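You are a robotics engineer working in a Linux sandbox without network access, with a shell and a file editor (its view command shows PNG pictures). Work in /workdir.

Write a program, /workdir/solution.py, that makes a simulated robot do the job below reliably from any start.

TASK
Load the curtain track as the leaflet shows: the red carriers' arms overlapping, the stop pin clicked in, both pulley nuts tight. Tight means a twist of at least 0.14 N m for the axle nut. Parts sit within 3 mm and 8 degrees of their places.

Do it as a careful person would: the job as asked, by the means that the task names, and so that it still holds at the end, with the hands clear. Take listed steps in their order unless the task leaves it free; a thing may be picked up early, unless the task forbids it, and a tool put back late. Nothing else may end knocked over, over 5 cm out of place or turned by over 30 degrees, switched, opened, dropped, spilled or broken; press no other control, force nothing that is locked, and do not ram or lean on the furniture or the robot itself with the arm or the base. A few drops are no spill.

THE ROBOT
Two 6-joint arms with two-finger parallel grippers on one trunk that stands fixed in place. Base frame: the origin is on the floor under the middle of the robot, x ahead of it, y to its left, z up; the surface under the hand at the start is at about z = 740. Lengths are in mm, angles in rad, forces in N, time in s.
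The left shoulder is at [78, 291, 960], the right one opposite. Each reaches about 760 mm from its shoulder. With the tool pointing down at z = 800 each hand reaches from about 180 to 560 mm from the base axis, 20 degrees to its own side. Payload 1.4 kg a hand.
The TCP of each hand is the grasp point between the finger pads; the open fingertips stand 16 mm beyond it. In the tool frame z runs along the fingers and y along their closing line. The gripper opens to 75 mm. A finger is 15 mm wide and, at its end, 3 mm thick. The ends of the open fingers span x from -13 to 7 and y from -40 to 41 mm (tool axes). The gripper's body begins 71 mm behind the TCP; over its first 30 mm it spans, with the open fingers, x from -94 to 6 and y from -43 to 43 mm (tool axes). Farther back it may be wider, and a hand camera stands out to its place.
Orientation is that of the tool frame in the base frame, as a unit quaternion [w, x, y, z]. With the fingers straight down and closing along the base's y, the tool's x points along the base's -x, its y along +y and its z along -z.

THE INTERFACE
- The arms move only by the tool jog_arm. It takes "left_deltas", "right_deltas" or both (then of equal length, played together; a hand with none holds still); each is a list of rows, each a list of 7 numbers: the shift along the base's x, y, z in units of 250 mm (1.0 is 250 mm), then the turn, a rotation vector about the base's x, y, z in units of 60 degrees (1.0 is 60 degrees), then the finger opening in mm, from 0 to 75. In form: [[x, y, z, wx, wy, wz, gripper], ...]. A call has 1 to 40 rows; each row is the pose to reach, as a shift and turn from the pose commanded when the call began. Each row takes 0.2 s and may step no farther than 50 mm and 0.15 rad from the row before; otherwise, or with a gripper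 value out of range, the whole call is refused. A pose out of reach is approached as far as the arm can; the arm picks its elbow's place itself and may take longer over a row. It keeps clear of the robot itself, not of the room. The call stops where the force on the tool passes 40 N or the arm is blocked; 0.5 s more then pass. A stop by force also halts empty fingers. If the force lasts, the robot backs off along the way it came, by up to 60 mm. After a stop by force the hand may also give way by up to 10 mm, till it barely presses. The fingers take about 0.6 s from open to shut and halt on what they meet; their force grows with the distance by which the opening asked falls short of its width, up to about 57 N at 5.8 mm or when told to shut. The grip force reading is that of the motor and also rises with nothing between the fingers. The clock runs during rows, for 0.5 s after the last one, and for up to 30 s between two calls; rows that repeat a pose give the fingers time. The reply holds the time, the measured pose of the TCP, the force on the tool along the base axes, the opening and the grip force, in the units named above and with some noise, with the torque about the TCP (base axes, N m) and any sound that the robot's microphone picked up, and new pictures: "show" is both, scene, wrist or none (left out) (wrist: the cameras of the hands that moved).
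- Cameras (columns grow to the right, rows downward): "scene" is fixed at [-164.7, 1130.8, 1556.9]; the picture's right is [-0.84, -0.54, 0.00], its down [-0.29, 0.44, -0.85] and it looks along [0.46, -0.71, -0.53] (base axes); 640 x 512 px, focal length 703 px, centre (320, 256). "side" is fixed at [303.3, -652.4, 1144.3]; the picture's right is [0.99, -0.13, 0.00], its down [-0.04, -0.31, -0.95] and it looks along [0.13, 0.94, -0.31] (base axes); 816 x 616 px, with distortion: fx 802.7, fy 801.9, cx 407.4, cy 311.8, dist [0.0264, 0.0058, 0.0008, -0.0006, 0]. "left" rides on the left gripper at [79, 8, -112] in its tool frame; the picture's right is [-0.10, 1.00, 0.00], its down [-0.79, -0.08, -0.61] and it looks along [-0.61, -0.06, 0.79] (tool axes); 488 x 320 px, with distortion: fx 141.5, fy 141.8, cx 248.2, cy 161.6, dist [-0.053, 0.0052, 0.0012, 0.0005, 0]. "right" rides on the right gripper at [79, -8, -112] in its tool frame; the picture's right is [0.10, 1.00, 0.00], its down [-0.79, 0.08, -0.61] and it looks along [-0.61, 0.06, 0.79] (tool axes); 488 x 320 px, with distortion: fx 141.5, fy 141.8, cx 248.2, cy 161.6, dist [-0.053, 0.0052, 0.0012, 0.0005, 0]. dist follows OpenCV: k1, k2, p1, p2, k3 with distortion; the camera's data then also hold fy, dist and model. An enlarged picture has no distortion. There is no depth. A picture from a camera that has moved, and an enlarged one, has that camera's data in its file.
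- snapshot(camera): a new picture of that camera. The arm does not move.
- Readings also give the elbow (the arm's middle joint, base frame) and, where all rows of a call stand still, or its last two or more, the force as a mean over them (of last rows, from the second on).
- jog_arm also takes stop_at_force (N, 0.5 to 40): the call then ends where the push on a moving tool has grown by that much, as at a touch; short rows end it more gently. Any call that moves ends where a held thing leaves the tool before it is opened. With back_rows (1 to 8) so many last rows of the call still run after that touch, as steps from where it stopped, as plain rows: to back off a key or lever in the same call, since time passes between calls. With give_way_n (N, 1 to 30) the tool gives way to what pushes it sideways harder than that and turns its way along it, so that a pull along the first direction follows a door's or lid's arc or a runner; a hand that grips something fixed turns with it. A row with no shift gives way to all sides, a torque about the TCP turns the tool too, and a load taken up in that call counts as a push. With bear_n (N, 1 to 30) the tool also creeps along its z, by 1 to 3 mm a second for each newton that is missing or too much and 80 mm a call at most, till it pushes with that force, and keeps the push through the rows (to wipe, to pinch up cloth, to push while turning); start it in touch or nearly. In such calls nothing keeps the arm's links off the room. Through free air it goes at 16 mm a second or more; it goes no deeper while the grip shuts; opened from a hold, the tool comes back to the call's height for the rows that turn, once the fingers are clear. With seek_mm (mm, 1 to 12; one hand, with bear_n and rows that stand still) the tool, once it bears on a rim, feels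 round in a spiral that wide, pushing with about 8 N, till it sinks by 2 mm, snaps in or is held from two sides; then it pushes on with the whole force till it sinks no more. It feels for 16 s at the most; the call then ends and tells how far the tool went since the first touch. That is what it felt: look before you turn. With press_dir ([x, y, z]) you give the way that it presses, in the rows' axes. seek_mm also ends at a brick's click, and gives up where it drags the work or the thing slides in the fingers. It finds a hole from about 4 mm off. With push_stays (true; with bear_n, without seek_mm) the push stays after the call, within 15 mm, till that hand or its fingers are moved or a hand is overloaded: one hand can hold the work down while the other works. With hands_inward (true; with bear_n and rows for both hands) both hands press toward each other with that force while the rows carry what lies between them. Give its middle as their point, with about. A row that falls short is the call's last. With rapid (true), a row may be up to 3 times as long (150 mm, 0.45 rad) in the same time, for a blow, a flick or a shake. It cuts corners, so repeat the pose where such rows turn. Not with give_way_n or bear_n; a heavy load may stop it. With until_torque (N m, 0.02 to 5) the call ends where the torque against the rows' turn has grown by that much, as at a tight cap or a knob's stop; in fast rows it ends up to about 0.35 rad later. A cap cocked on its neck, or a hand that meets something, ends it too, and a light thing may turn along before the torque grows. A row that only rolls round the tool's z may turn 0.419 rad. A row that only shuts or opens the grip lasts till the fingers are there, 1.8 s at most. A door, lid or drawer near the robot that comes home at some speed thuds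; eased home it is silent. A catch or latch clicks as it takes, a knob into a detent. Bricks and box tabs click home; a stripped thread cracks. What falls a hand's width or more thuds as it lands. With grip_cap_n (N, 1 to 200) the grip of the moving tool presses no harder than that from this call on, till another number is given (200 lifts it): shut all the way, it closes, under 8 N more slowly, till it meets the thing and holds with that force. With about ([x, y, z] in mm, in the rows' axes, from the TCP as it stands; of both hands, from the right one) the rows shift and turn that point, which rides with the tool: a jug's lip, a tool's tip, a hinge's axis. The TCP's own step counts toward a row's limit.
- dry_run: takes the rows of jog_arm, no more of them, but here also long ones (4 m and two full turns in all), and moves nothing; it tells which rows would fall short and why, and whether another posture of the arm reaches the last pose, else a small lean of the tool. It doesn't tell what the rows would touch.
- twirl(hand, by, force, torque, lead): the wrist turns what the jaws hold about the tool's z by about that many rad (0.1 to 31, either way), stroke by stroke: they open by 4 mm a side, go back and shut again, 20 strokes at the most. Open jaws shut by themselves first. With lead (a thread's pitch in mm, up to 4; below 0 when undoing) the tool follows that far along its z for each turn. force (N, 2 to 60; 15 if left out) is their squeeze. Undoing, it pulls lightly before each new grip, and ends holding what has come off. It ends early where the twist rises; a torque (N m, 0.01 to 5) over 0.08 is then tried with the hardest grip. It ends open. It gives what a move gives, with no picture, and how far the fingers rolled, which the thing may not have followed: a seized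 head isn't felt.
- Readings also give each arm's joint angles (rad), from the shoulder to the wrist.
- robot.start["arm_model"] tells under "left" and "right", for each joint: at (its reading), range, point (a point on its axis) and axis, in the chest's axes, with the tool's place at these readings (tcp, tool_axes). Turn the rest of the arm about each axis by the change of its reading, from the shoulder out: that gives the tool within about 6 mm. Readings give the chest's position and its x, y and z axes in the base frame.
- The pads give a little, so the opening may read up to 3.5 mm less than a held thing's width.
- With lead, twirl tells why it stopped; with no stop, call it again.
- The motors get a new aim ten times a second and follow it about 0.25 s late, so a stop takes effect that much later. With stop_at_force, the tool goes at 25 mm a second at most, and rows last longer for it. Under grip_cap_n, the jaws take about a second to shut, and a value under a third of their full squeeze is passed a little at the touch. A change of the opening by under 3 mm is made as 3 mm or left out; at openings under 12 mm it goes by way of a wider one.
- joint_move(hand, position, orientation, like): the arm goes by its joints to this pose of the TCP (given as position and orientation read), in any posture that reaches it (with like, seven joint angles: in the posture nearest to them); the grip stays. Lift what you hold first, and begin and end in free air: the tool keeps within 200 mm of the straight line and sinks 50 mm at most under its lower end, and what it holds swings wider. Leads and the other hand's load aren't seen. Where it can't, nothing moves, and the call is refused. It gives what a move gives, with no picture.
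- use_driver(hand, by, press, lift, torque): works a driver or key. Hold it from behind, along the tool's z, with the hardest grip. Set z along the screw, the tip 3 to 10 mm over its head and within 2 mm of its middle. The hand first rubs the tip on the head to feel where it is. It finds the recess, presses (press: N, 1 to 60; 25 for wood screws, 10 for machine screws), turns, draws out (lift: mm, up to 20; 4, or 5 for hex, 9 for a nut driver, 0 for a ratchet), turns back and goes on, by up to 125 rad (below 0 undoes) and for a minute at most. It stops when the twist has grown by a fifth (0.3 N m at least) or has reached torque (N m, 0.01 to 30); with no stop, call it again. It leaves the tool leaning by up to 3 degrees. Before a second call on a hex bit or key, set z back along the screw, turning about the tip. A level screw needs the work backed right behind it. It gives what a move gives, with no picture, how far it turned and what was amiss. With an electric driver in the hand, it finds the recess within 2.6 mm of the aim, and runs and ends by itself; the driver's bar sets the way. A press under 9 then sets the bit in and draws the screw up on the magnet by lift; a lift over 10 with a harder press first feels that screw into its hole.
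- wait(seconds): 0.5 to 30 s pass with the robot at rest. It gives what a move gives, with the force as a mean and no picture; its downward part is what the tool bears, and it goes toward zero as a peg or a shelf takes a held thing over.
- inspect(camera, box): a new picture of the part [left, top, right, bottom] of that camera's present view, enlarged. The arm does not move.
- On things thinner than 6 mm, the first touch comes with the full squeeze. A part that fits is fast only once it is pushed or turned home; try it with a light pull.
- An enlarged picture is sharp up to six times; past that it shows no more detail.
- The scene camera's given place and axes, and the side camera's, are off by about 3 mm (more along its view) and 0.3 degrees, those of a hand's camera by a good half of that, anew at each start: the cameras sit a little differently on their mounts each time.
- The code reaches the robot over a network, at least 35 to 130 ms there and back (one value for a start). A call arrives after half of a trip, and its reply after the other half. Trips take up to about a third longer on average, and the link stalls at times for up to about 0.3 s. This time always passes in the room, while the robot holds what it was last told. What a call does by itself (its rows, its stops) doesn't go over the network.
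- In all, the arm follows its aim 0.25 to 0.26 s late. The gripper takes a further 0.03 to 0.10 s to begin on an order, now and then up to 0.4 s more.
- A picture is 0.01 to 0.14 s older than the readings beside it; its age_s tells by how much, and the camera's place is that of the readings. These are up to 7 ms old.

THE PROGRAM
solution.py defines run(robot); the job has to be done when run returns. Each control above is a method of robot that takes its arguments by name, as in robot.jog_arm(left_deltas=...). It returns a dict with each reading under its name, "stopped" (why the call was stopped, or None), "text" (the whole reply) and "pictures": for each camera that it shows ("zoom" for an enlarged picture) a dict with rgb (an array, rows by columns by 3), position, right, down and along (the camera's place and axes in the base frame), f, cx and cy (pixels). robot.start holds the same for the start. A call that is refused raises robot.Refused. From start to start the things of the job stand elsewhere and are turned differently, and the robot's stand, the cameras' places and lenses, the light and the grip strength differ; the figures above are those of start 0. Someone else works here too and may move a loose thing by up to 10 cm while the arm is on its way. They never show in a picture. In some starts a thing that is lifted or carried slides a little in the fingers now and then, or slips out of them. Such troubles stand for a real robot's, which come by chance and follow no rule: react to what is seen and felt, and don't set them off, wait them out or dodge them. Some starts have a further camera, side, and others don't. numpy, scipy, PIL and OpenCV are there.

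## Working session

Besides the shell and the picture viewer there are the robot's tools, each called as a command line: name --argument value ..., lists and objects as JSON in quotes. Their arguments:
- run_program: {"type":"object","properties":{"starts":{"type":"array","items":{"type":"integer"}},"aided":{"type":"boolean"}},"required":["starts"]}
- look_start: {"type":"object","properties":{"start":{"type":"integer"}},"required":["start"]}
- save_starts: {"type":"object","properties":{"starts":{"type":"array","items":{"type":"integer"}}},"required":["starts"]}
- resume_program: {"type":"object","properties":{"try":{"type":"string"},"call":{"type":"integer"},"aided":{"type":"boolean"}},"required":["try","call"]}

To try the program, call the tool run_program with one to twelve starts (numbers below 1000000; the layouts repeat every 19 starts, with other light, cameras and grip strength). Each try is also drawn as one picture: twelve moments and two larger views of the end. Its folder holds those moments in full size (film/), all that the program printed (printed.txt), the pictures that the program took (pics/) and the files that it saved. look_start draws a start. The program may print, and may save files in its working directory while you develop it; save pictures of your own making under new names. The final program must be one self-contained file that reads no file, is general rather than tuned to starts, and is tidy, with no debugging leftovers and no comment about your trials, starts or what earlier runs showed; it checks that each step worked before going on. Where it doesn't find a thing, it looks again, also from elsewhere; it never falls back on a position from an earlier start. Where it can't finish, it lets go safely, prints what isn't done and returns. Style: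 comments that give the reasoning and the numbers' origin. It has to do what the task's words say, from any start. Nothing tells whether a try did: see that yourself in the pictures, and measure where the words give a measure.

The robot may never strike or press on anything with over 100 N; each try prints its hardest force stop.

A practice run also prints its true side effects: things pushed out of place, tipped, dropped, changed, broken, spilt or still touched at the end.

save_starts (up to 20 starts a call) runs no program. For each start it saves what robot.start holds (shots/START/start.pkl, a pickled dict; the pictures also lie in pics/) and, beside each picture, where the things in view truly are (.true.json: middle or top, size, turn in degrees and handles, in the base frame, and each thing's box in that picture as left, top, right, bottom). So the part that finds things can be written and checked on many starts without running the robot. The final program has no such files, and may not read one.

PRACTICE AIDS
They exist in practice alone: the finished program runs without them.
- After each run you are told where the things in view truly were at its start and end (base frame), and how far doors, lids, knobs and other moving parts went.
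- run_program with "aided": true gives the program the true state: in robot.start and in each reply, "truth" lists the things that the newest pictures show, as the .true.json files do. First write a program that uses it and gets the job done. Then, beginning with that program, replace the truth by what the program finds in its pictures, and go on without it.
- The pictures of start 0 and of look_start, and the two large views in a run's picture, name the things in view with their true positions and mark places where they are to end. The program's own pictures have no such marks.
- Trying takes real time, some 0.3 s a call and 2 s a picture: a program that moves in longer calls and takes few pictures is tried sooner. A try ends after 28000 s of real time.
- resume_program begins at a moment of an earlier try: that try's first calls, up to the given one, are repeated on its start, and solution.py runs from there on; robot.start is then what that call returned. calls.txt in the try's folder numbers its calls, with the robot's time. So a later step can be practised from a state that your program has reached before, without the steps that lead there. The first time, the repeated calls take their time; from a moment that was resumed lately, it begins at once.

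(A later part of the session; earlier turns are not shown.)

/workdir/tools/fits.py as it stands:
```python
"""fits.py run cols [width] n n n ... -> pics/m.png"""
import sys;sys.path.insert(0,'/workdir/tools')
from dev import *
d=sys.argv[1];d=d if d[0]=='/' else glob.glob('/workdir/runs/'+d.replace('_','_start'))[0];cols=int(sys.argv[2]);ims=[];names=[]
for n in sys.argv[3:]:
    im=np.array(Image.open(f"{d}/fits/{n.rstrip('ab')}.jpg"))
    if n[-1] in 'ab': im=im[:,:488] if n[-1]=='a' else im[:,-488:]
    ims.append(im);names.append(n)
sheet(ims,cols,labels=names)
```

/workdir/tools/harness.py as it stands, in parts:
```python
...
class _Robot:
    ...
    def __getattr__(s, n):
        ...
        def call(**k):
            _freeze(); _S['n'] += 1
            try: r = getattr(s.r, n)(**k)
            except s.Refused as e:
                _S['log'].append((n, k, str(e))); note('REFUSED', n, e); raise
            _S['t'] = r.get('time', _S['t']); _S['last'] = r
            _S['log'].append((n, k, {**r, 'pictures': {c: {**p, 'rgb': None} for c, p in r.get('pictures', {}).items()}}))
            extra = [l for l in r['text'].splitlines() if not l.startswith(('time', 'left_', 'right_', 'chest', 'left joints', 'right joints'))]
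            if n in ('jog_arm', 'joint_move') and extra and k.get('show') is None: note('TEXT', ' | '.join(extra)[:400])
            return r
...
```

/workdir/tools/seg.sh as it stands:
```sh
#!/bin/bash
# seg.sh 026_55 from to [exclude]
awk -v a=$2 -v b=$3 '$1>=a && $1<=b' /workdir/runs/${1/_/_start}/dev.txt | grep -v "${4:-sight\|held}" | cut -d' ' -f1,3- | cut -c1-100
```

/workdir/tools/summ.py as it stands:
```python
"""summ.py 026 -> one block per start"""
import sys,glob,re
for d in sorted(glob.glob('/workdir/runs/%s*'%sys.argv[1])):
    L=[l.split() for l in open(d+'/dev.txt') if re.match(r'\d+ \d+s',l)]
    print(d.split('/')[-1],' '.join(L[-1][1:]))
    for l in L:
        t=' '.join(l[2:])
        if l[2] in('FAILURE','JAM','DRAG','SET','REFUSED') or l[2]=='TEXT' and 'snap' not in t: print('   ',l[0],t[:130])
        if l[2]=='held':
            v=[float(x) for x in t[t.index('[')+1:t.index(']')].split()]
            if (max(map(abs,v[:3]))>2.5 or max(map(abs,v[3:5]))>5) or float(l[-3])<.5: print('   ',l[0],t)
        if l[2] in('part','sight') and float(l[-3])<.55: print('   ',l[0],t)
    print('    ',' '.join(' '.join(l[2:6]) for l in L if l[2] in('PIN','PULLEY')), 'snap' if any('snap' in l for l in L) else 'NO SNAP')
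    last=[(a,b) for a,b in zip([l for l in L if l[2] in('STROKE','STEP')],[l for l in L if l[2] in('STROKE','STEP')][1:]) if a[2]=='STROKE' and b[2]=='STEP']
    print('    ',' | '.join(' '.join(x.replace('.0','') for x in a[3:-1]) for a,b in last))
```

```bash
cd /workdir && sed -i "s/if l\[2\] in('part','sight') and float(l\[-3\])<.55/if l[2] in('part','sight') and (l[-1][0]!='#' or float(l[-3])<.55)/" tools/summ.py && python tools/summ.py 041 | grep -v "SET DOWN\|JAM" | cut -c1-150; tools/seg.sh 041_200 1025 1056 xxx
```

```text
041_start200 1659s END real 2323 cpu 340
    538 held [-0.5 0.2 2.6 0.0 -0.1 -0.2] 0.85 199 #264
    777 sight left [7.1 5.4 2.0 -0.3 -0.0 -0.3] 0.18 520 #377
    783 sight left [1.2 -1.0 -1.7 0.3 0.2 0.3] 0.48 299 #382
    1034 FAILURE the left arm cannot follow its path
    1223 part [0.0 0.0 0.0 0.0 0.0 0.0] 0.00 0
    1223 FAILURE the nut is not between the fingers
     PIN [-0.0 21.1 33.0] PULLEY [52.0 330.5 39.8] PULLEY [51.9 39.9 39.7] snap
     [4 5 0 6 11 19 20 27 41] | [5 5 11 15 15 21 19 43 37]
041_start201 1618s END real 2209 cpu 310
     PIN [-0.0 21.0 33.0] PULLEY [52.0 330.5 39.6] PULLEY [51.9 39.7 39.8] snap
     [3 3 5 16 14 13 16 16 17 41 35] | [28 55]
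041_start202 1706s END real 2301 cpu 323
    847 sight left [-1.1 2.0 4.9 -0.1 -0.4 -0.0] 0.54 511 #391
     PIN [0.1 21.0 32.8] PULLEY [52.0 330.6 39.8] PULLEY [51.8 39.6 39.7] snap
     [6 4 3 6 13 15 22 27 27] | [13 20 19 10 21 34 34]
041_start203 1569s END real 2227 cpu 314
    607 TEXT stops so far: 1, the hardest at 40 N
    607 FAILURE the right arm was stopped: stopped in row 2 (right hand): the force on the tool passed its limit at 40 N (the readings are
    608 TEXT stops so far: 1, the hardest at 40 N
    609 TEXT stops so far: 1, the hardest at 40 N
    610 TEXT stops so far: 1, the hardest at 40 N
    611 TEXT stops so far: 1, the hardest at 40 N
    614 TEXT stops so far: 1, the hardest at 40 N
    617 TEXT stops so far: 1, the hardest at 40 N
    620 TEXT stops so far: 1, the hardest at 40 N
    623 TEXT stops so far: 1, the hardest at 40 N
    626 TEXT stops so far: 1, the hardest at 40 N
    629 TEXT stops so far: 1, the hardest at 40 N
    632 TEXT stops so far: 1, the hardest at 40 N
    635 TEXT stops so far: 1, the hardest at 40 N
    636 TEXT stops so far: 1, the hardest at 40 N
    637 TEXT stops so far: 1, the hardest at 40 N
    638 TEXT stops so far: 1, the hardest at 40 N
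    639 TEXT stops so far: 1, the hardest at 40 N
    642 TEXT stops so far: 1, the hardest at 40 N
    643 TEXT stops so far: 1, the hardest at 40 N
    644 TEXT stops so far: 1, the hardest at 40 N
    645 TEXT stops so far: 1, the hardest at 40 N
    646 TEXT stops so far: 1, the hardest at 40 N
    649 TEXT stops so far: 1, the hardest at 40 N
    652 TEXT stops so far: 1, the hardest at 40 N
    655 TEXT stops so far: 1, the hardest at 40 N
    658 TEXT stops so far: 1, the hardest at 40 N
    661 TEXT stops so far: 1, the hardest at 40 N
    664 TEXT stops so far: 1, the hardest at 40 N
    667 TEXT stops so far: 1, the hardest at 40 N
    670 TEXT stops so far: 1, the hardest at 40 N
    673 TEXT stops so far: 1, the hardest at 40 N
    676 TEXT stops so far: 1, the hardest at 40 N
    677 TEXT stops so far: 1, the hardest at 40 N
    678 TEXT stops so far: 1, the hardest at 40 N
    681 TEXT stops so far: 1, the hardest at 40 N
    682 TEXT stops so far: 1, the hardest at 40 N
    685 TEXT stops so far: 1, the hardest at 40 N
    686 TEXT stops so far: 1, the hardest at 40 N
    689 TEXT stops so far: 1, the hardest at 40 N
    690 TEXT stops so far: 1, the hardest at 40 N
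    691 TEXT stops so far: 1, the hardest at 40 N
    692 TEXT stops so far: 1, the hardest at 40 N
    695 TEXT stops so far: 1, the hardest at 40 N
    696 TEXT stops so far: 1, the hardest at 40 N
    699 TEXT stops so far: 1, the hardest at 40 N
    700 TEXT stops so far: 1, the hardest at 40 N
    701 TEXT stops so far: 1, the hardest at 40 N
    702 TEXT stops so far: 1, the hardest at 40 N
    705 TEXT stops so far: 1, the hardest at 40 N
    706 TEXT stops so far: 1, the hardest at 40 N
    707 TEXT stops so far: 1, the hardest at 40 N
    708 TEXT stops so far: 1, the hardest at 40 N
    711 TEXT stops so far: 1, the hardest at 40 N
    712 TEXT stops so far: 1, the hardest at 40 N
    713 TEXT stops so far: 1, the hardest at 40 N
    714 TEXT stops so far: 1, the hardest at 40 N
    717 TEXT stops so far: 1, the hardest at 40 N
    718 TEXT stops so far: 1, the hardest at 40 N
    721 TEXT stops so far: 1, the hardest at 40 N
    722 TEXT stops so far: 1, the hardest at 40 N
    723 TEXT stops so far: 1, the hardest at 40 N
    726 TEXT stops so far: 1, the hardest at 40 N
    727 TEXT stops so far: 1, the hardest at 40 N
    728 TEXT stops so far: 1, the hardest at 40 N
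    729 TEXT stops so far: 1, the hardest at 40 N
    732 TEXT stops so far: 1, the hardest at 40 N
    733 TEXT stops so far: 1, the hardest at 40 N
    736 TEXT stops so far: 1, the hardest at 40 N
    737 TEXT stops so far: 1, the hardest at 40 N
    738 TEXT stops so far: 1, the hardest at 40 N
    739 TEXT stops so far: 1, the hardest at 40 N
    740 TEXT stops so far: 1, the hardest at 40 N
    743 TEXT stops so far: 1, the hardest at 40 N
    744 TEXT stops so far: 1, the hardest at 40 N
    745 TEXT stops so far: 1, the hardest at 40 N
    746 TEXT stops so far: 1, the hardest at 40 N
    749 TEXT stops so far: 1, the hardest at 40 N
    750 TEXT stops so far: 1, the hardest at 40 N
    751 TEXT stops so far: 1, the hardest at 40 N
    752 TEXT stops so far: 1, the hardest at 40 N
    755 TEXT stops so far: 1, the hardest at 40 N
    756 TEXT stops so far: 1, the hardest at 40 N
    759 TEXT stops so far: 1, the hardest at 40 N
    760 TEXT stops so far: 1, the hardest at 40 N
    761 TEXT stops so far: 1, the hardest at 40 N
    764 TEXT stops so far: 1, the hardest at 40 N
    765 TEXT stops so far: 1, the hardest at 40 N
    766 TEXT stops so far: 1, the hardest at 40 N
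    769 TEXT stops so far: 1, the hardest at 40 N
    770 TEXT stops so far: 1, the hardest at 40 N
    771 TEXT stops so far: 1, the hardest at 40 N
    772 TEXT stops so far: 1, the hardest at 40 N
    773 TEXT stops so far: 1, the hardest at 40 N
    774 TEXT stops so far: 1, the hardest at 40 N
    777 TEXT stops so far: 1, the hardest at 40 N
    778 TEXT stops so far: 1, the hardest at 40 N
    779 TEXT stops so far: 1, the hardest at 40 N
    780 TEXT stops so far: 1, the hardest at 40 N
    781 TEXT stops so far: 1, the hardest at 40 N
    782 TEXT stops so far: 1, the hardest at 40 N
    783 TEXT stops so far: 1, the hardest at 40 N
    784 TEXT stops so far: 1, the hardest at 40 N
    787 TEXT stops so far: 1, the hardest at 40 N
    788 TEXT stops so far: 1, the hardest at 40 N
    789 TEXT stops so far: 1, the hardest at 40 N
    790 TEXT stops so far: 1, the hardest at 40 N
    791 TEXT stops so far: 1, the hardest at 40 N
    792 TEXT stops so far: 1, the hardest at 40 N
    793 TEXT stops so far: 1, the hardest at 40 N
    794 TEXT stops so far: 1, the hardest at 40 N
    797 TEXT stops so far: 1, the hardest at 40 N
    800 TEXT stops so far: 1, the hardest at 40 N
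    803 TEXT stops so far: 1, the hardest at 40 N
    804 TEXT stops so far: 1, the hardest at 40 N
    805 TEXT stops so far: 1, the hardest at 40 N
    808 TEXT stops so far: 1, the hardest at 40 N
    811 TEXT stops so far: 1, the hardest at 40 N
    814 TEXT stops so far: 1, the hardest at 40 N
    815 TEXT stops so far: 1, the hardest at 40 N
    816 TEXT stops so far: 1, the hardest at 40 N
    817 TEXT stops so far: 1, the hardest at 40 N
    820 TEXT stops so far: 1, the hardest at 40 N
    821 TEXT stops so far: 1, the hardest at 40 N
    822 TEXT stops so far: 1, the hardest at 40 N
    823 TEXT stops so far: 1, the hardest at 40 N
    824 TEXT stops so far: 1, the hardest at 40 N
    827 TEXT stops so far: 1, the hardest at 40 N
    828 TEXT stops so far: 1, the hardest at 40 N
    829 TEXT stops so far: 1, the hardest at 40 N
    830 TEXT stops so far: 1, the hardest at 40 N
    831 TEXT stops so far: 1, the hardest at 40 N
    834 TEXT stops so far: 1, the hardest at 40 N
    835 TEXT stops so far: 1, the hardest at 40 N
    836 TEXT stops so far: 1, the hardest at 40 N
    837 TEXT stops so far: 1, the hardest at 40 N
    840 TEXT stops so far: 1, the hardest at 40 N
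    841 TEXT stops so far: 1, the hardest at 40 N
    842 TEXT stops so far: 1, the hardest at 40 N
    843 TEXT stops so far: 1, the hardest at 40 N
    846 TEXT stops so far: 1, the hardest at 40 N
    847 TEXT stops so far: 1, the hardest at 40 N
    848 TEXT stops so far: 1, the hardest at 40 N
    849 TEXT stops so far: 1, the hardest at 40 N
    850 TEXT stops so far: 1, the hardest at 40 N
    853 TEXT stops so far: 1, the hardest at 40 N
    854 TEXT stops so far: 1, the hardest at 40 N
    855 TEXT stops so far: 1, the hardest at 40 N
    856 TEXT stops so far: 1, the hardest at 40 N
    859 TEXT stops so far: 1, the hardest at 40 N
    860 TEXT stops so far: 1, the hardest at 40 N
    861 TEXT stops so far: 1, the hardest at 40 N
    862 TEXT stops so far: 1, the hardest at 40 N
    863 TEXT stops so far: 1, the hardest at 40 N
    866 TEXT stops so far: 1, the hardest at 40 N
    867 TEXT stops so far: 1, the hardest at 40 N
    868 TEXT stops so far: 1, the hardest at 40 N
    869 TEXT stops so far: 1, the hardest at 40 N
    872 TEXT stops so far: 1, the hardest at 40 N
    873 TEXT stops so far: 1, the hardest at 40 N
    874 TEXT stops so far: 1, the hardest at 40 N
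    875 TEXT stops so far: 1, the hardest at 40 N
    878 TEXT stops so far: 1, the hardest at 40 N
    879 TEXT stops so far: 1, the hardest at 40 N
    880 TEXT stops so far: 1, the hardest at 40 N
    881 TEXT stops so far: 1, the hardest at 40 N
    884 TEXT stops so far: 1, the hardest at 40 N
    885 TEXT stops so far: 1, the hardest at 40 N
    886 TEXT stops so far: 1, the hardest at 40 N
    887 TEXT stops so far: 1, the hardest at 40 N
    890 TEXT stops so far: 1, the hardest at 40 N
    891 TEXT stops so far: 1, the hardest at 40 N
    892 TEXT stops so far: 1, the hardest at 40 N
    893 TEXT stops so far: 1, the hardest at 40 N
    896 TEXT stops so far: 1, the hardest at 40 N
    897 TEXT stops so far: 1, the hardest at 40 N
    898 TEXT stops so far: 1, the hardest at 40 N
    899 TEXT stops so far: 1, the hardest at 40 N
    902 TEXT stops so far: 1, the hardest at 40 N
    903 TEXT stops so far: 1, the hardest at 40 N
    904 TEXT stops so far: 1, the hardest at 40 N
    905 TEXT stops so far: 1, the hardest at 40 N
    908 TEXT stops so far: 1, the hardest at 40 N
    909 TEXT stops so far: 1, the hardest at 40 N
    910 TEXT stops so far: 1, the hardest at 40 N
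    911 TEXT stops so far: 1, the hardest at 40 N
    914 TEXT stops so far: 1, the hardest at 40 N
    915 TEXT stops so far: 1, the hardest at 40 N
    916 TEXT stops so far: 1, the hardest at 40 N
    917 TEXT stops so far: 1, the hardest at 40 N
    920 TEXT stops so far: 1, the hardest at 40 N
    921 TEXT stops so far: 1, the hardest at 40 N
    922 TEXT stops so far: 1, the hardest at 40 N
    923 TEXT stops so far: 1, the hardest at 40 N
    926 TEXT stops so far: 1, the hardest at 40 N
    927 TEXT stops so far: 1, the hardest at 40 N
    928 TEXT stops so far: 1, the hardest at 40 N
    929 TEXT stops so far: 1, the hardest at 40 N
    930 TEXT stops so far: 1, the hardest at 40 N
    931 TEXT stops so far: 1, the hardest at 40 N
    932 TEXT stops so far: 1, the hardest at 40 N
    933 TEXT stops so far: 1, the hardest at 40 N
    934 TEXT stops so far: 1, the hardest at 40 N
    935 TEXT stops so far: 1, the hardest at 40 N
    936 TEXT stops so far: 1, the hardest at 40 N
    937 TEXT stops so far: 1, the hardest at 40 N
    938 TEXT stops so far: 1, the hardest at 40 N
    939 TEXT stops so far: 1, the hardest at 40 N
    940 TEXT stops so far: 1, the hardest at 40 N
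    941 TEXT stops so far: 1, the hardest at 40 N
    942 TEXT stops so far: 1, the hardest at 40 N
    943 TEXT stops so far: 1, the hardest at 40 N
    944 TEXT stops so far: 1, the hardest at 40 N
    945 TEXT stops so far: 1, the hardest at 40 N
    946 TEXT stops so far: 1, the hardest at 40 N
    949 TEXT stops so far: 1, the hardest at 40 N
    950 TEXT stops so far: 1, the hardest at 40 N
    951 TEXT stops so far: 1, the hardest at 40 N
    952 TEXT stops so far: 1, the hardest at 40 N
    953 TEXT stops so far: 1, the hardest at 40 N
    954 TEXT stops so far: 1, the hardest at 40 N
    955 TEXT stops so far: 1, the hardest at 40 N
    956 TEXT stops so far: 1, the hardest at 40 N
    957 TEXT stops so far: 1, the hardest at 40 N
    958 TEXT stops so far: 1, the hardest at 40 N
    959 TEXT stops so far: 1, the hardest at 40 N
    960 TEXT stops so far: 1, the hardest at 40 N
    961 TEXT stops so far: 1, the hardest at 40 N
    962 TEXT stops so far: 1, the hardest at 40 N
    963 TEXT stops so far: 1, the hardest at 40 N
    964 TEXT stops so far: 1, the hardest at 40 N
    965 TEXT stops so far: 1, the hardest at 40 N
    966 TEXT stops so far: 1, the hardest at 40 N
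    967 TEXT stops so far: 1, the hardest at 40 N
    968 TEXT stops so far: 1, the hardest at 40 N
    969 TEXT stops so far: 1, the hardest at 40 N
    972 TEXT stops so far: 1, the hardest at 40 N
    973 TEXT stops so far: 1, the hardest at 40 N
    974 TEXT stops so far: 1, the hardest at 40 N
    975 TEXT stops so far: 1, the hardest at 40 N
    976 TEXT stops so far: 1, the hardest at 40 N
    977 TEXT stops so far: 1, the hardest at 40 N
    978 TEXT stops so far: 1, the hardest at 40 N
    979 TEXT stops so far: 1, the hardest at 40 N
    980 TEXT stops so far: 1, the hardest at 40 N
    981 TEXT stops so far: 1, the hardest at 40 N
    982 TEXT stops so far: 1, the hardest at 40 N
    983 TEXT stops so far: 1, the hardest at 40 N
    984 TEXT stops so far: 1, the hardest at 40 N
    985 TEXT stops so far: 1, the hardest at 40 N
    986 TEXT stops so far: 1, the hardest at 40 N
    987 TEXT stops so far: 1, the hardest at 40 N
    990 TEXT stops so far: 1, the hardest at 40 N
    991 TEXT stops so far: 1, the hardest at 40 N
    994 TEXT stops so far: 1, the hardest at 40 N
    995 TEXT stops so far: 1, the hardest at 40 N
    996 TEXT stops so far: 1, the hardest at 40 N
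    999 TEXT stops so far: 1, the hardest at 40 N
    1000 TEXT stops so far: 1, the hardest at 40 N
    1001 TEXT stops so far: 1, the hardest at 40 N
    1004 TEXT stops so far: 1, the hardest at 40 N
    1005 TEXT stops so far: 1, the hardest at 40 N
    1006 TEXT stops so far: 1, the hardest at 40 N
    1007 TEXT stops so far: 1, the hardest at 40 N
    1008 TEXT stops so far: 1, the hardest at 40 N
    1009 TEXT stops so far: 1, the hardest at 40 N
    1010 TEXT stops so far: 1, the hardest at 40 N
    1013 TEXT stops so far: 1, the hardest at 40 N
    1016 TEXT stops so far: 1, the hardest at 40 N
    1017 TEXT stops so far: 1, the hardest at 40 N
    1020 TEXT stops so far: 1, the hardest at 40 N
    1023 TEXT stops so far: 1, the hardest at 40 N
    1024 TEXT stops so far: 1, the hardest at 40 N
    1025 TEXT stops so far: 1, the hardest at 40 N
    1028 TEXT stops so far: 1, the hardest at 40 N
    1031 TEXT stops so far: 1, the hardest at 40 N
    1034 TEXT stops so far: 1, the hardest at 40 N
    1035 TEXT stops so far: 1, the hardest at 40 N
    1036 TEXT stops so far: 1, the hardest at 40 N
    1037 TEXT stops so far: 1, the hardest at 40 N
    1038 TEXT stops so far: 1, the hardest at 40 N
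    1041 TEXT stops so far: 1, the hardest at 40 N
    1042 TEXT stops so far: 1, the hardest at 40 N
    1043 TEXT stops so far: 1, the hardest at 40 N
    1044 TEXT stops so far: 1, the hardest at 40 N
    1047 TEXT stops so far: 1, the hardest at 40 N
    1048 TEXT stops so far: 1, the hardest at 40 N
    1049 TEXT stops so far: 1, the hardest at 40 N
    1050 TEXT stops so far: 1, the hardest at 40 N
    1053 TEXT stops so far: 1, the hardest at 40 N
    1054 TEXT stops so far: 1, the hardest at 40 N
    1055 TEXT stops so far: 1, the hardest at 40 N
    1056 TEXT stops so far: 1, the hardest at 40 N
    1059 TEXT stops so far: 1, the hardest at 40 N
    1060 TEXT stops so far: 1, the hardest at 40 N
    1061 TEXT stops so far: 1, the hardest at 40 N
    1062 TEXT stops so far: 1, the hardest at 40 N
    1065 TEXT stops so far: 1, the hardest at 40 N
    1066 TEXT stops so far: 1, the hardest at 40 N
    1067 TEXT stops so far: 1, the hardest at 40 N
    1068 TEXT stops so far: 1, the hardest at 40 N
    1071 TEXT stops so far: 1, the hardest at 40 N
    1072 TEXT stops so far: 1, the hardest at 40 N
    1073 TEXT stops so far: 1, the hardest at 40 N
    1074 TEXT stops so far: 1, the hardest at 40 N
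    1077 TEXT stops so far: 1, the hardest at 40 N
    1078 TEXT stops so far: 1, the hardest at 40 N
    1079 TEXT stops so far: 1, the hardest at 40 N
    1080 TEXT stops so far: 1, the hardest at 40 N
    1083 TEXT stops so far: 1, the hardest at 40 N
    1084 TEXT stops so far: 1, the hardest at 40 N
    1085 TEXT stops so far: 1, the hardest at 40 N
    1086 TEXT stops so far: 1, the hardest at 40 N
    1089 TEXT stops so far: 1, the hardest at 40 N
    1090 TEXT stops so far: 1, the hardest at 40 N
    1091 TEXT stops so far: 1, the hardest at 40 N
    1092 TEXT stops so far: 1, the hardest at 40 N
    1095 TEXT stops so far: 1, the hardest at 40 N
    1096 TEXT stops so far: 1, the hardest at 40 N
    1097 TEXT stops so far: 1, the hardest at 40 N
    1098 TEXT stops so far: 1, the hardest at 40 N
    1101 TEXT stops so far: 1, the hardest at 40 N
    1102 TEXT stops so far: 1, the hardest at 40 N
    1103 TEXT stops so far: 1, the hardest at 40 N
    1104 TEXT stops so far: 1, the hardest at 40 N
    1107 TEXT stops so far: 1, the hardest at 40 N
    1108 TEXT stops so far: 1, the hardest at 40 N
    1109 TEXT stops so far: 1, the hardest at 40 N
    1110 TEXT stops so far: 1, the hardest at 40 N
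    1113 TEXT stops so far: 1, the hardest at 40 N
    1114 TEXT stops so far: 1, the hardest at 40 N
    1115 TEXT stops so far: 1, the hardest at 40 N
    1116 TEXT stops so far: 1, the hardest at 40 N
    1119 TEXT stops so far: 1, the hardest at 40 N
    1120 TEXT stops so far: 1, the hardest at 40 N
    1121 TEXT stops so far: 1, the hardest at 40 N
    1122 TEXT stops so far: 1, the hardest at 40 N
    1125 TEXT stops so far: 1, the hardest at 40 N
    1126 TEXT stops so far: 1, the hardest at 40 N
    1127 TEXT stops so far: 1, the hardest at 40 N
    1128 TEXT stops so far: 1, the hardest at 40 N
    1129 TEXT stops so far: 1, the hardest at 40 N
    1132 TEXT stops so far: 1, the hardest at 40 N
    1133 TEXT stops so far: 1, the hardest at 40 N
    1134 TEXT stops so far: 1, the hardest at 40 N
    1135 TEXT stops so far: 1, the hardest at 40 N
    1138 TEXT stops so far: 1, the hardest at 40 N
    1139 TEXT stops so far: 1, the hardest at 40 N
    1140 TEXT stops so far: 1, the hardest at 40 N
    1141 TEXT stops so far: 1, the hardest at 40 N
    1144 TEXT stops so far: 1, the hardest at 40 N
    1145 TEXT stops so far: 1, the hardest at 40 N
    1146 TEXT stops so far: 1, the hardest at 40 N
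    1147 TEXT stops so far: 1, the hardest at 40 N
    1150 TEXT stops so far: 1, the hardest at 40 N
    1151 TEXT stops so far: 1, the hardest at 40 N
    1152 TEXT stops so far: 1, the hardest at 40 N
    1153 TEXT stops so far: 1, the hardest at 40 N
    1156 TEXT stops so far: 1, the hardest at 40 N
    1157 TEXT stops so far: 1, the hardest at 40 N
    1158 TEXT stops so far: 1, the hardest at 40 N
    1159 TEXT stops so far: 1, the hardest at 40 N
    1162 TEXT stops so far: 1, the hardest at 40 N
    1163 TEXT stops so far: 1, the hardest at 40 N
    1164 TEXT stops so far: 1, the hardest at 40 N
    1165 TEXT stops so far: 1, the hardest at 40 N
    1168 TEXT stops so far: 1, the hardest at 40 N
    1169 TEXT stops so far: 1, the hardest at 40 N
    1170 TEXT stops so far: 1, the hardest at 40 N
    1171 TEXT stops so far: 1, the hardest at 40 N
    1172 TEXT stops so far: 1, the hardest at 40 N
    1175 TEXT stops so far: 1, the hardest at 40 N
    1176 TEXT stops so far: 1, the hardest at 40 N
    1177 TEXT stops so far: 1, the hardest at 40 N
    1178 TEXT stops so far: 1, the hardest at 40 N
    1181 TEXT stops so far: 1, the hardest at 40 N
    1182 TEXT stops so far: 1, the hardest at 40 N
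    1183 TEXT stops so far: 1, the hardest at 40 N
    1184 TEXT stops so far: 1, the hardest at 40 N
    1185 TEXT stops so far: 1, the hardest at 40 N
    1186 TEXT stops so far: 1, the hardest at 40 N
    1187 TEXT stops so far: 1, the hardest at 40 N
    1188 TEXT stops so far: 1, the hardest at 40 N
    1189 TEXT stops so far: 1, the hardest at 40 N
    1190 TEXT stops so far: 1, the hardest at 40 N
    1191 TEXT stops so far: 1, the hardest at 40 N
    1192 TEXT stops so far: 1, the hardest at 40 N
    1193 TEXT stops so far: 1, the hardest at 40 N
    1194 TEXT stops so far: 1, the hardest at 40 N
    1195 TEXT stops so far: 1, the hardest at 40 N
    1196 TEXT stops so far: 1, the hardest at 40 N
    1199 TEXT stops so far: 1, the hardest at 40 N
    1200 TEXT stops so far: 1, the hardest at 40 N
    1201 TEXT stops so far: 1, the hardest at 40 N
    1202 TEXT stops so far: 1, the hardest at 40 N
    1203 TEXT stops so far: 1, the hardest at 40 N
    1204 TEXT stops so far: 1, the hardest at 40 N
    1205 TEXT stops so far: 1, the hardest at 40 N
    1206 TEXT stops so far: 1, the hardest at 40 N
    1207 TEXT stops so far: 1, the hardest at 40 N
    1208 TEXT stops so far: 1, the hardest at 40 N
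    1209 TEXT stops so far: 1, the hardest at 40 N
    1210 TEXT stops so far: 1, the hardest at 40 N
    1211 TEXT stops so far: 1, the hardest at 40 N
    1212 TEXT stops so far: 1, the hardest at 40 N
    1213 TEXT stops so far: 1, the hardest at 40 N
    1214 TEXT stops so far: 1, the hardest at 40 N
    1217 TEXT stops so far: 1, the hardest at 40 N
    1218 TEXT stops so far: 1, the hardest at 40 N
    1219 TEXT stops so far: 1, the hardest at 40 N
    1220 TEXT stops so far: 1, the hardest at 40 N
    1221 TEXT stops so far: 1, the hardest at 40 N
    1222 TEXT stops so far: 1, the hardest at 40 N
    1223 TEXT stops so far: 1, the hardest at 40 N
    1224 TEXT stops so far: 1, the hardest at 40 N
    1225 TEXT stops so far: 1, the hardest at 40 N
    1226 TEXT stops so far: 1, the hardest at 40 N
    1227 TEXT stops so far: 1, the hardest at 40 N
    1228 TEXT stops so far: 1, the hardest at 40 N
    1229 TEXT stops so far: 1, the hardest at 40 N
    1230 TEXT stops so far: 1, the hardest at 40 N
    1231 TEXT stops so far: 1, the hardest at 40 N
    1232 TEXT stops so far: 1, the hardest at 40 N
    1235 TEXT stops so far: 1, the hardest at 40 N
    1236 TEXT stops so far: 1, the hardest at 40 N
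    1237 TEXT stops so far: 1, the hardest at 40 N
    1238 TEXT stops so far: 1, the hardest at 40 N
    1239 TEXT stops so far: 1, the hardest at 40 N
    1240 TEXT stops so far: 1, the hardest at 40 N
    1241 TEXT stops so far: 1, the hardest at 40 N
    1242 TEXT stops so far: 1, the hardest at 40 N
    1243 TEXT stops so far: 1, the hardest at 40 N
    1244 TEXT stops so far: 1, the hardest at 40 N
    1245 TEXT stops so far: 1, the hardest at 40 N
    1246 TEXT stops so far: 1, the hardest at 40 N
    1247 TEXT stops so far: 1, the hardest at 40 N
    1248 TEXT stops so far: 1, the hardest at 40 N
    1249 TEXT stops so far: 1, the hardest at 40 N
    1250 TEXT stops so far: 1, the hardest at 40 N
    1251 TEXT stops so far: 1, the hardest at 40 N
    1254 TEXT stops so far: 1, the hardest at 40 N
    1255 TEXT stops so far: 1, the hardest at 40 N
    1256 TEXT stops so far: 1, the hardest at 40 N
    1257 TEXT stops so far: 1, the hardest at 40 N
    1258 TEXT stops so far: 1, the hardest at 40 N
    1259 TEXT stops so far: 1, the hardest at 40 N
    1260 TEXT stops so far: 1, the hardest at 40 N
    1261 TEXT stops so far: 1, the hardest at 40 N
    1262 TEXT stops so far: 1, the hardest at 40 N
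    1263 TEXT stops so far: 1, the hardest at 40 N
    1264 TEXT stops so far: 1, the hardest at 40 N
    1265 TEXT stops so far: 1, the hardest at 40 N
    1266 TEXT stops so far: 1, the hardest at 40 N
    1267 TEXT stops so far: 1, the hardest at 40 N
    1268 TEXT stops so far: 1, the hardest at 40 N
    1269 TEXT stops so far: 1, the hardest at 40 N
    1272 TEXT stops so far: 1, the hardest at 40 N
    1273 TEXT stops so far: 1, the hardest at 40 N
    1274 TEXT stops so far: 1, the hardest at 40 N
    1275 TEXT stops so far: 1, the hardest at 40 N
    1276 TEXT stops so far: 1, the hardest at 40 N
    1277 TEXT stops so far: 1, the hardest at 40 N
    1278 TEXT stops so far: 1, the hardest at 40 N
    1279 TEXT stops so far: 1, the hardest at 40 N
    1280 TEXT stops so far: 1, the hardest at 40 N
    1283 TEXT stops so far: 1, the hardest at 40 N
    1286 TEXT stops so far: 1, the hardest at 40 N
    1289 TEXT stops so far: 1, the hardest at 40 N
    1292 TEXT stops so far: 1, the hardest at 40 N
    1295 TEXT stops so far: 1, the hardest at 40 N
    1298 TEXT stops so far: 1, the hardest at 40 N
    1301 TEXT stops so far: 1, the hardest at 40 N
    1304 TEXT stops so far: 1, the hardest at 40 N
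    1307 TEXT stops so far: 1, the hardest at 40 N
    1310 TEXT stops so far: 1, the hardest at 40 N
    1311 TEXT stops so far: 1, the hardest at 40 N
    1312 TEXT stops so far: 1, the hardest at 40 N
    1313 TEXT stops so far: 1, the hardest at 40 N
    1314 TEXT stops so far: 1, the hardest at 40 N
     PIN [-0.0 21.0 33.3] PULLEY [52.0 330.1 39.4] PULLEY [51.9 39.6 39.9] snap
     [5 -1 5 6 7 13 13 18 29 37] | [4 26 40]
041_start204 1727s END real 2328 cpu 334
     PIN [0.0 21.0 33.1] PULLEY [52.0 329.7 39.6] PULLEY [51.8 39.6 39.6] snap
     [5 6 2 8 11 18 13 16 20 20 42 38] | [13 14 25 7 21 43 41]
041_start205 1594s END real 2228 cpu 315
    1018 sight left [0.0 -3.1 1.5 -0.2 0.0 -0.5] 0.30 435 #446
     PIN [0.2 21.1 33.0] PULLEY [52.0 330.1 39.2] PULLEY [51.9 40.0 39.6] snap
     [3 7 4 2 8 12 18 22 30 25 36] | [26 29]
041_start206 1652s END real 2281 cpu 320
    723 part [3.4 0.9 0.1 0.0 0.0 0.1] 0.00 252 #349
    723 FAILURE a pulley is no longer where it was
     PIN [0.1 21.0 32.9] PULLEY [52.0 329.8 39.6] PULLEY [51.8 39.6 39.6] snap
     [3 6 4 7 9 12 18 24 22 31 30] | [34 28]
041_start207 1640s END real 2283 cpu 323
     PIN [0.0 21.0 32.8] PULLEY [51.9 330.3 39.2] PULLEY [51.9 39.6 39.7] snap
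     [42 23 25 10 20 42] | [28 18 9 26]
041_start208 1596s END real 2177 cpu 309
    1000 sight left [0.9 -4.3 1.7 0.3 -0.2 0.3] 0.36 464 #437
     PIN [-0.0 21.0 32.9] PULLEY [52.0 330.3 39.7] PULLEY [51.8 39.6 39.6] snap
     [4 6 8 9 2 11 17 17 21 31 37] | [5 2 5 4 7 12 17 24 28 33]
041_start209 1618s END real 2245 cpu 324
    983 sight left [0.4 -3.1 1.5 0.1 -0.2 0.1] 0.38 468 #435
     PIN [0.0 21.0 33.0] PULLEY [52.0 330.1 39.5] PULLEY [51.8 39.6 39.9] snap
     [3 1 1 3 1 11 12 18 22 11 20 24 29 32] | [2 4 5 3 10 14 17 9 13 25 24 32 32]
041_start210 1783s END real 2392 cpu 342
     PIN [0.0 21.0 33.0] PULLEY [52.0 330.1 39.6] PULLEY [52.0 40.1 39.8] snap
     [3 3 7 10 16 4 17 19 21 48 29] | [13 13 22 11 21 23 26 40]
041_start211 1612s END real 2225 cpu 317
    1021 sight left [2.9 -5.7 1.6 -0.2 0.3 -0.6] 0.31 450 #436
     PIN [0.0 21.0 33.0] PULLEY [52.0 330.5 39.4] PULLEY [52.0 40.0 39.4] snap
     [4 3 4 7 7 16 14 19 25 26 15 16 37] | [6 4 -1 8 8 9 15 23 22 36 34]
1026 sight left [-1.0 -0.8 -0.5 0.0 0.0 -0.1] 0.86 389 #441
1026 held [0.0 0.1 0.0 0.3 -0.2 -0.0] 0.86 113 #442
1026 AT [51.6 39.7 64.8] [-0.2 -0.4] -35.22 
1027   move 9 [-0.0 1.7 -1.4] [-3.7 0.8 3.6] 
1029 sight left [-1.2 -1.6 -0.2 -0.3 0.1 -0.0] 0.84 318 #443
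1029 held [0.5 0.0 0.1 -0.3 -0.5 0.0] 0.92 129 #444
1029 AT [51.9 39.8 62.7] [0.1 -0.2] -54.43 
1030   fingers 38.00 37.80 
1031   move 3 [-0.9 0.4 -5.4] [-0.5 0.4 0.5] 
1032   move 3 [0.7 0.7 0.9] [0.3 -0.2 0.1] 
1034 sight left [7.8 10.9 -0.0 -0.4 0.2 -0.7] 0.64 238 #445
1034 part [-0.3 -0.0 0.2 -0.2 -0.5 -0.0] 0.95 146 #446
1034 FAILURE the left arm cannot follow its path 
1037   move 2 [-1.2 -0.9 -5.4] [2.7 0.2 0.4] 
1039 sight left [-2.0 -4.3 1.8 0.0 0.1 -0.0] 0.78 249 #447
1039 part [0.2 0.1 -0.2 0.0 0.3 0.0] 0.94 155 #448
1040   move 9 [1.5 -2.4 3.9] [-3.3 0.5 0.1] 
1042 sight left [1.6 -4.0 -2.3 -0.1 0.1 0.2] 0.90 389 #449
1042 part [-0.1 -0.2 0.3 0.2 0.2 -0.0] 0.91 148 #450
1043   move 3 [-0.7 -1.4 1.8] [-0.6 0.1 0.6] 
1045 sight left [-0.9 1.2 1.6 -0.0 0.2 0.1] 0.86 451 #451
1045 part [-0.0 0.1 -0.5 -0.3 0.1 -0.0] 0.90 52 #452
1049   aim 4 [0.4 -0.3 -1.0] [0.4 -0.9 0.2] 
1050   fingers 0 24.90 
1051   move 9 [2.3 2.4 -0.8] [-1.7 1.0 0.4] 
1051 STROKE [2.0] 62.41 
1052   fingers 38.00 37.80 
1053   move 9 [0.7 -0.6 1.8] [-3.1 0.4 0.3] 
1055 sight left [0.3 -1.4 0.0 -0.1 0.3 0.2] 0.86 460 #453
1055 part [0.1 0.1 -0.2 0.1 0.2 0.0] 0.90 53 #454
1056   aim 1 [0.7 -0.0 -1.4] [-2.6 0.5 -0.2] 
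```

```bash
cd /workdir && sed -i "s/and 'snap' not in t:/and 'snap' not in t and not t.startswith('TEXT stops so far'):/" tools/summ.py && sed -i "s/'left joints', 'right joints'/'left joints', 'right joints', 'stops so far'/" tools/harness.py && tools/seg.sh 041_203 585 636 "stops so\|held\|sight"
```

```text
585   move 3 [-0.1 -0.4 1.1] [-3.7 -1.6 0.0] 
585   aim 0 [-0.2 -0.3 1.1] [-3.7 -1.6 0.0] 
587 AT [0.0 20.5 44.9] [-0.0 -2.3] 54.43 
588   move 4 [0.4 -0.4 3.6] [-3.7 -2.8 0.6] 
590 AT [0.1 20.8 44.9] [0.3 -0.8] 54.30 
591   move 3 [-0.6 0.2 0.0] [-1.6 -0.5 2.5] 
593 AT [0.3 21.0 44.8] [-0.1 -0.4] 54.49 
594   move 2 [-0.4 0.5 -3.4] [-1.1 -0.5 6.2] 
596 AT [0.3 21.2 42.1] [0.3 -0.4] 54.50 
597   move 2 [0.0 0.9 -0.8] [-0.5 0.1 12.0] 
599 AT [0.3 21.2 41.3] [0.0 -0.4] 54.55 
600   move 2 [-1.5 0.1 -2.9] [-1.5 -1.8 17.3] 
602 AT [0.3 21.3 40.2] [0.1 -0.4] 54.55 
603   move 2 [-1.9 0.4 -2.9] [-1.0 -0.8 17.6] 
605 AT [0.4 21.4 39.6] [0.0 -0.4] 54.56 
607 FAILURE the right arm was stopped: stopped in row 2 (right hand): the force on the tool passed i
610   fingers 0 18.70 
611   fingers 0 18.70 
613 AT [0.2 21.8 33.0] [0.6 -0.6] 54.74 
614   move 3 [-0.2 1.1 0.1] [2.7 2.6 5.2] 
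616 AT [0.3 21.8 33.0] [0.1 -0.8] 54.72 
617   move 3 [-0.4 0.8 -1.6] [0.4 -0.7 9.7] 
619 AT [0.3 21.8 33.0] [0.2 -0.8] 54.71 
620   move 3 [-0.4 0.8 -0.8] [-0.2 -1.7 13.5] 
622 AT [0.3 21.8 33.0] [0.1 -0.8] 54.67 
623   move 3 [-1.2 0.1 -1.5] [-2.4 -1.0 15.6] 
625 AT [0.2 21.9 33.0] [0.2 -0.8] 54.67 
626   move 3 [-2.1 0.8 -2.6] [0.5 -1.3 20.0] 
628 AT [0.3 22.0 32.9] [0.2 -0.9] 54.68 
629   move 3 [-0.9 1.8 -0.6] [-0.2 -0.2 23.3] 
631 AT [0.4 22.2 32.9] [-0.2 -0.9] 54.66 
632   move 3 [-1.8 0.3 -7.0] [-3.2 -1.9 27.2] 
634 AT [0.3 22.2 32.8] [0.2 -0.8] 54.72 
635   move 7 [0.4 1.5 0.9] [1.5 0.8 -0.9] 
636   fingers 30.00 29.60 
```

```bash
cd /workdir && cat tools/replay.py | head -40; tools/seg.sh 041_200 1210 1232 "stops so"
```

```text
"""replay.py runs/NNN_startS [program]: runs the program against that try's recorded replies; output in /tmp/rp"""
import sys,pickle,glob,os,shutil,numpy as np
from PIL import Image
class Done(BaseException): pass
class R:
    class Refused(Exception): pass
    def __init__(s,d):
        s.L=pickle.load(open(d+'/log.pkl','rb'));s.start=s.L[0][2];s.i=0
        s.pics=sorted((f for f in glob.glob(d+'/pics/*.png') if int(os.path.basename(f).split('_')[0])>0),key=lambda f:int(os.path.basename(f).split('_')[0]))
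        n=sum(len(l[2].get('pictures',{})) for l in s.L[1:] if not isinstance(l[2],str));s.pics=s.pics[len(s.pics)-n:]
    def __getattr__(s,n):
        def call(**k):
            s.i+=1
            if s.i>=len(s.L) or s.L[s.i][0]!=n: raise Done(f'diverged at {s.i}: {n}')
            r=s.L[s.i][2]
            if isinstance(r,str): raise s.Refused(r)
            for c,p in r.get('pictures',{}).items(): p['rgb']=np.array(Image.open(s.pics.pop(0)).convert('RGB'))
            return r
        return call
def load(p):
    G={'__name__':'sol'};exec(compile(open(p).read(),p,'exec'),G)
    shutil.rmtree('/tmp/rp',ignore_errors=True);os.makedirs('/tmp/rp');G['_S']['dir']='/tmp/rp';return G
if __name__=='__main__':
    d=sys.argv[1];G=load(sys.argv[2] if len(sys.argv)>2 else '/workdir/solution.py')
    try: G['run'](R(d))
    except Done as e: print(e)
1211 sight left [0.3 -0.3 0.5 -0.1 0.3 0.1] 0.86 481 #503
1211 part [0.0 0.0 -0.5 -0.0 -0.0 0.0] 1.00 1 #504
1211   aim 0 [1.4 0.1 1.1] [2.0 0.1 -0.1] 
1212   fingers 0 24.40 
1213   move 9 [0.3 1.1 0.0] [-3.2 0.3 1.6] 
1213 STROKE [4.0] 57.41 
1214   fingers 38.00 38.50 
1215   move 9 [-0.1 0.0 -0.7] [-0.5 1.9 0.0] 
1217 sight left [-0.0 -0.3 0.3 -0.1 0.3 0.1] 0.85 484 #505
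1217 part [-0.0 -0.0 -0.3 0.0 -0.0 0.0] 0.97 3 #506
1217   aim 0 [0.1 -0.2 -0.9] [-0.5 1.9 0.0] 
1218   fingers 0 24.90 
1219   move 9 [0.0 0.8 -0.5] [-2.5 0.8 1.4] 
1219 STROKE [0.0] 57.09 
1220   fingers 38.00 37.60 
1221   move 9 [-0.1 -0.5 -0.2] [0.0 -0.6 1.5] 
1223 sight left [0.1 -0.2 0.5 -0.1 0.2 0.2] 0.85 480 #507
1223 part [0.0 0.0 0.0 0.0 0.0 0.0] 0.00 0 
1223 FAILURE the nut is not between the fingers 
1226   move 3 [0.0 1.3 -2.2] [1.0 -0.3 -1.3] 
1227   move 9 [-1.3 -1.1 2.0] [-0.8 -0.2 -0.2] 
1229 sight left [2.2 2.0 -0.0 -0.4 0.0 -0.3] 0.74 224 #508
1229 part [0.2 0.4 0.8 -2.1 -0.2 -0.0] 0.95 151 #509
1230   move 10 [-0.2 -5.9 0.4] [-1.4 0.0 0.1] 
1232 sight left [-5.6 7.9 7.3 -0.9 -0.1 -0.9] 0.86 468 #510
1232 part [-0.2 -0.7 0.5 -0.3 -0.4 -0.0] 0.91 151 #511
```

```bash
cd /workdir && python tools/fits.py 041_200 2 445 446 452 505 506 507; for d in runs/041_* runs/037_*; do echo $d $(awk '/STEP axle nut 2/{f=1} /STEP last/{f=0} f&&/ part /{print $(NF-1)}' $d/dev.txt | sort -n | sed -n '1p;10p;25p') "|" $(awk '/STEP axle nut 1/{f=1} /STEP axle nut 2/{f=0} f&&/ part /{print $(NF-1)}' $d/dev.txt | sort -n | sed -n '1p;10p;25p'); done
```

```text
runs/041_start200 0.00 11 49 | 120 152 168
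runs/041_start201 122 174 176 | 117 158 199
runs/041_start202 117 123 129 | 117 159 186
runs/041_start203 121 199 202 | 110 168 185
runs/041_start204 88 103 117 | 117 158 173
runs/041_start205 118 179 189 | 109 151 187
runs/041_start206 121 163 165 | 119 161 191
runs/041_start207 122 187 198 | 103 150 164
runs/041_start208 122 182 187 | 119 164 197
runs/041_start209 122 178 188 | 110 156 188
runs/041_start210 96 102 113 | 111 153 184
runs/041_start211 121 187 191 | 118 166 185
runs/037_start102 100 105 113 | 117 155 197
runs/037_start104 120 158 161 | 123 161 202
runs/037_start110 124 183 189 | 111 156 188
runs/037_start112 111 185 191 | 116 148 167
runs/037_start113 123 190 204 | 116 154 172
runs/037_start114 122 172 177 | 117 154 187
runs/037_start115 89 93 102 | 119 154 188
runs/037_start116 120 190 204 | 110 166 188
runs/037_start117 116 168 170 | 119 168 196
runs/037_start118 57 62 73 | 117 157 189
runs/037_start119 47 51 55 | 113 146 169
runs/037_start120 124 162 167 | 123 144 191
```

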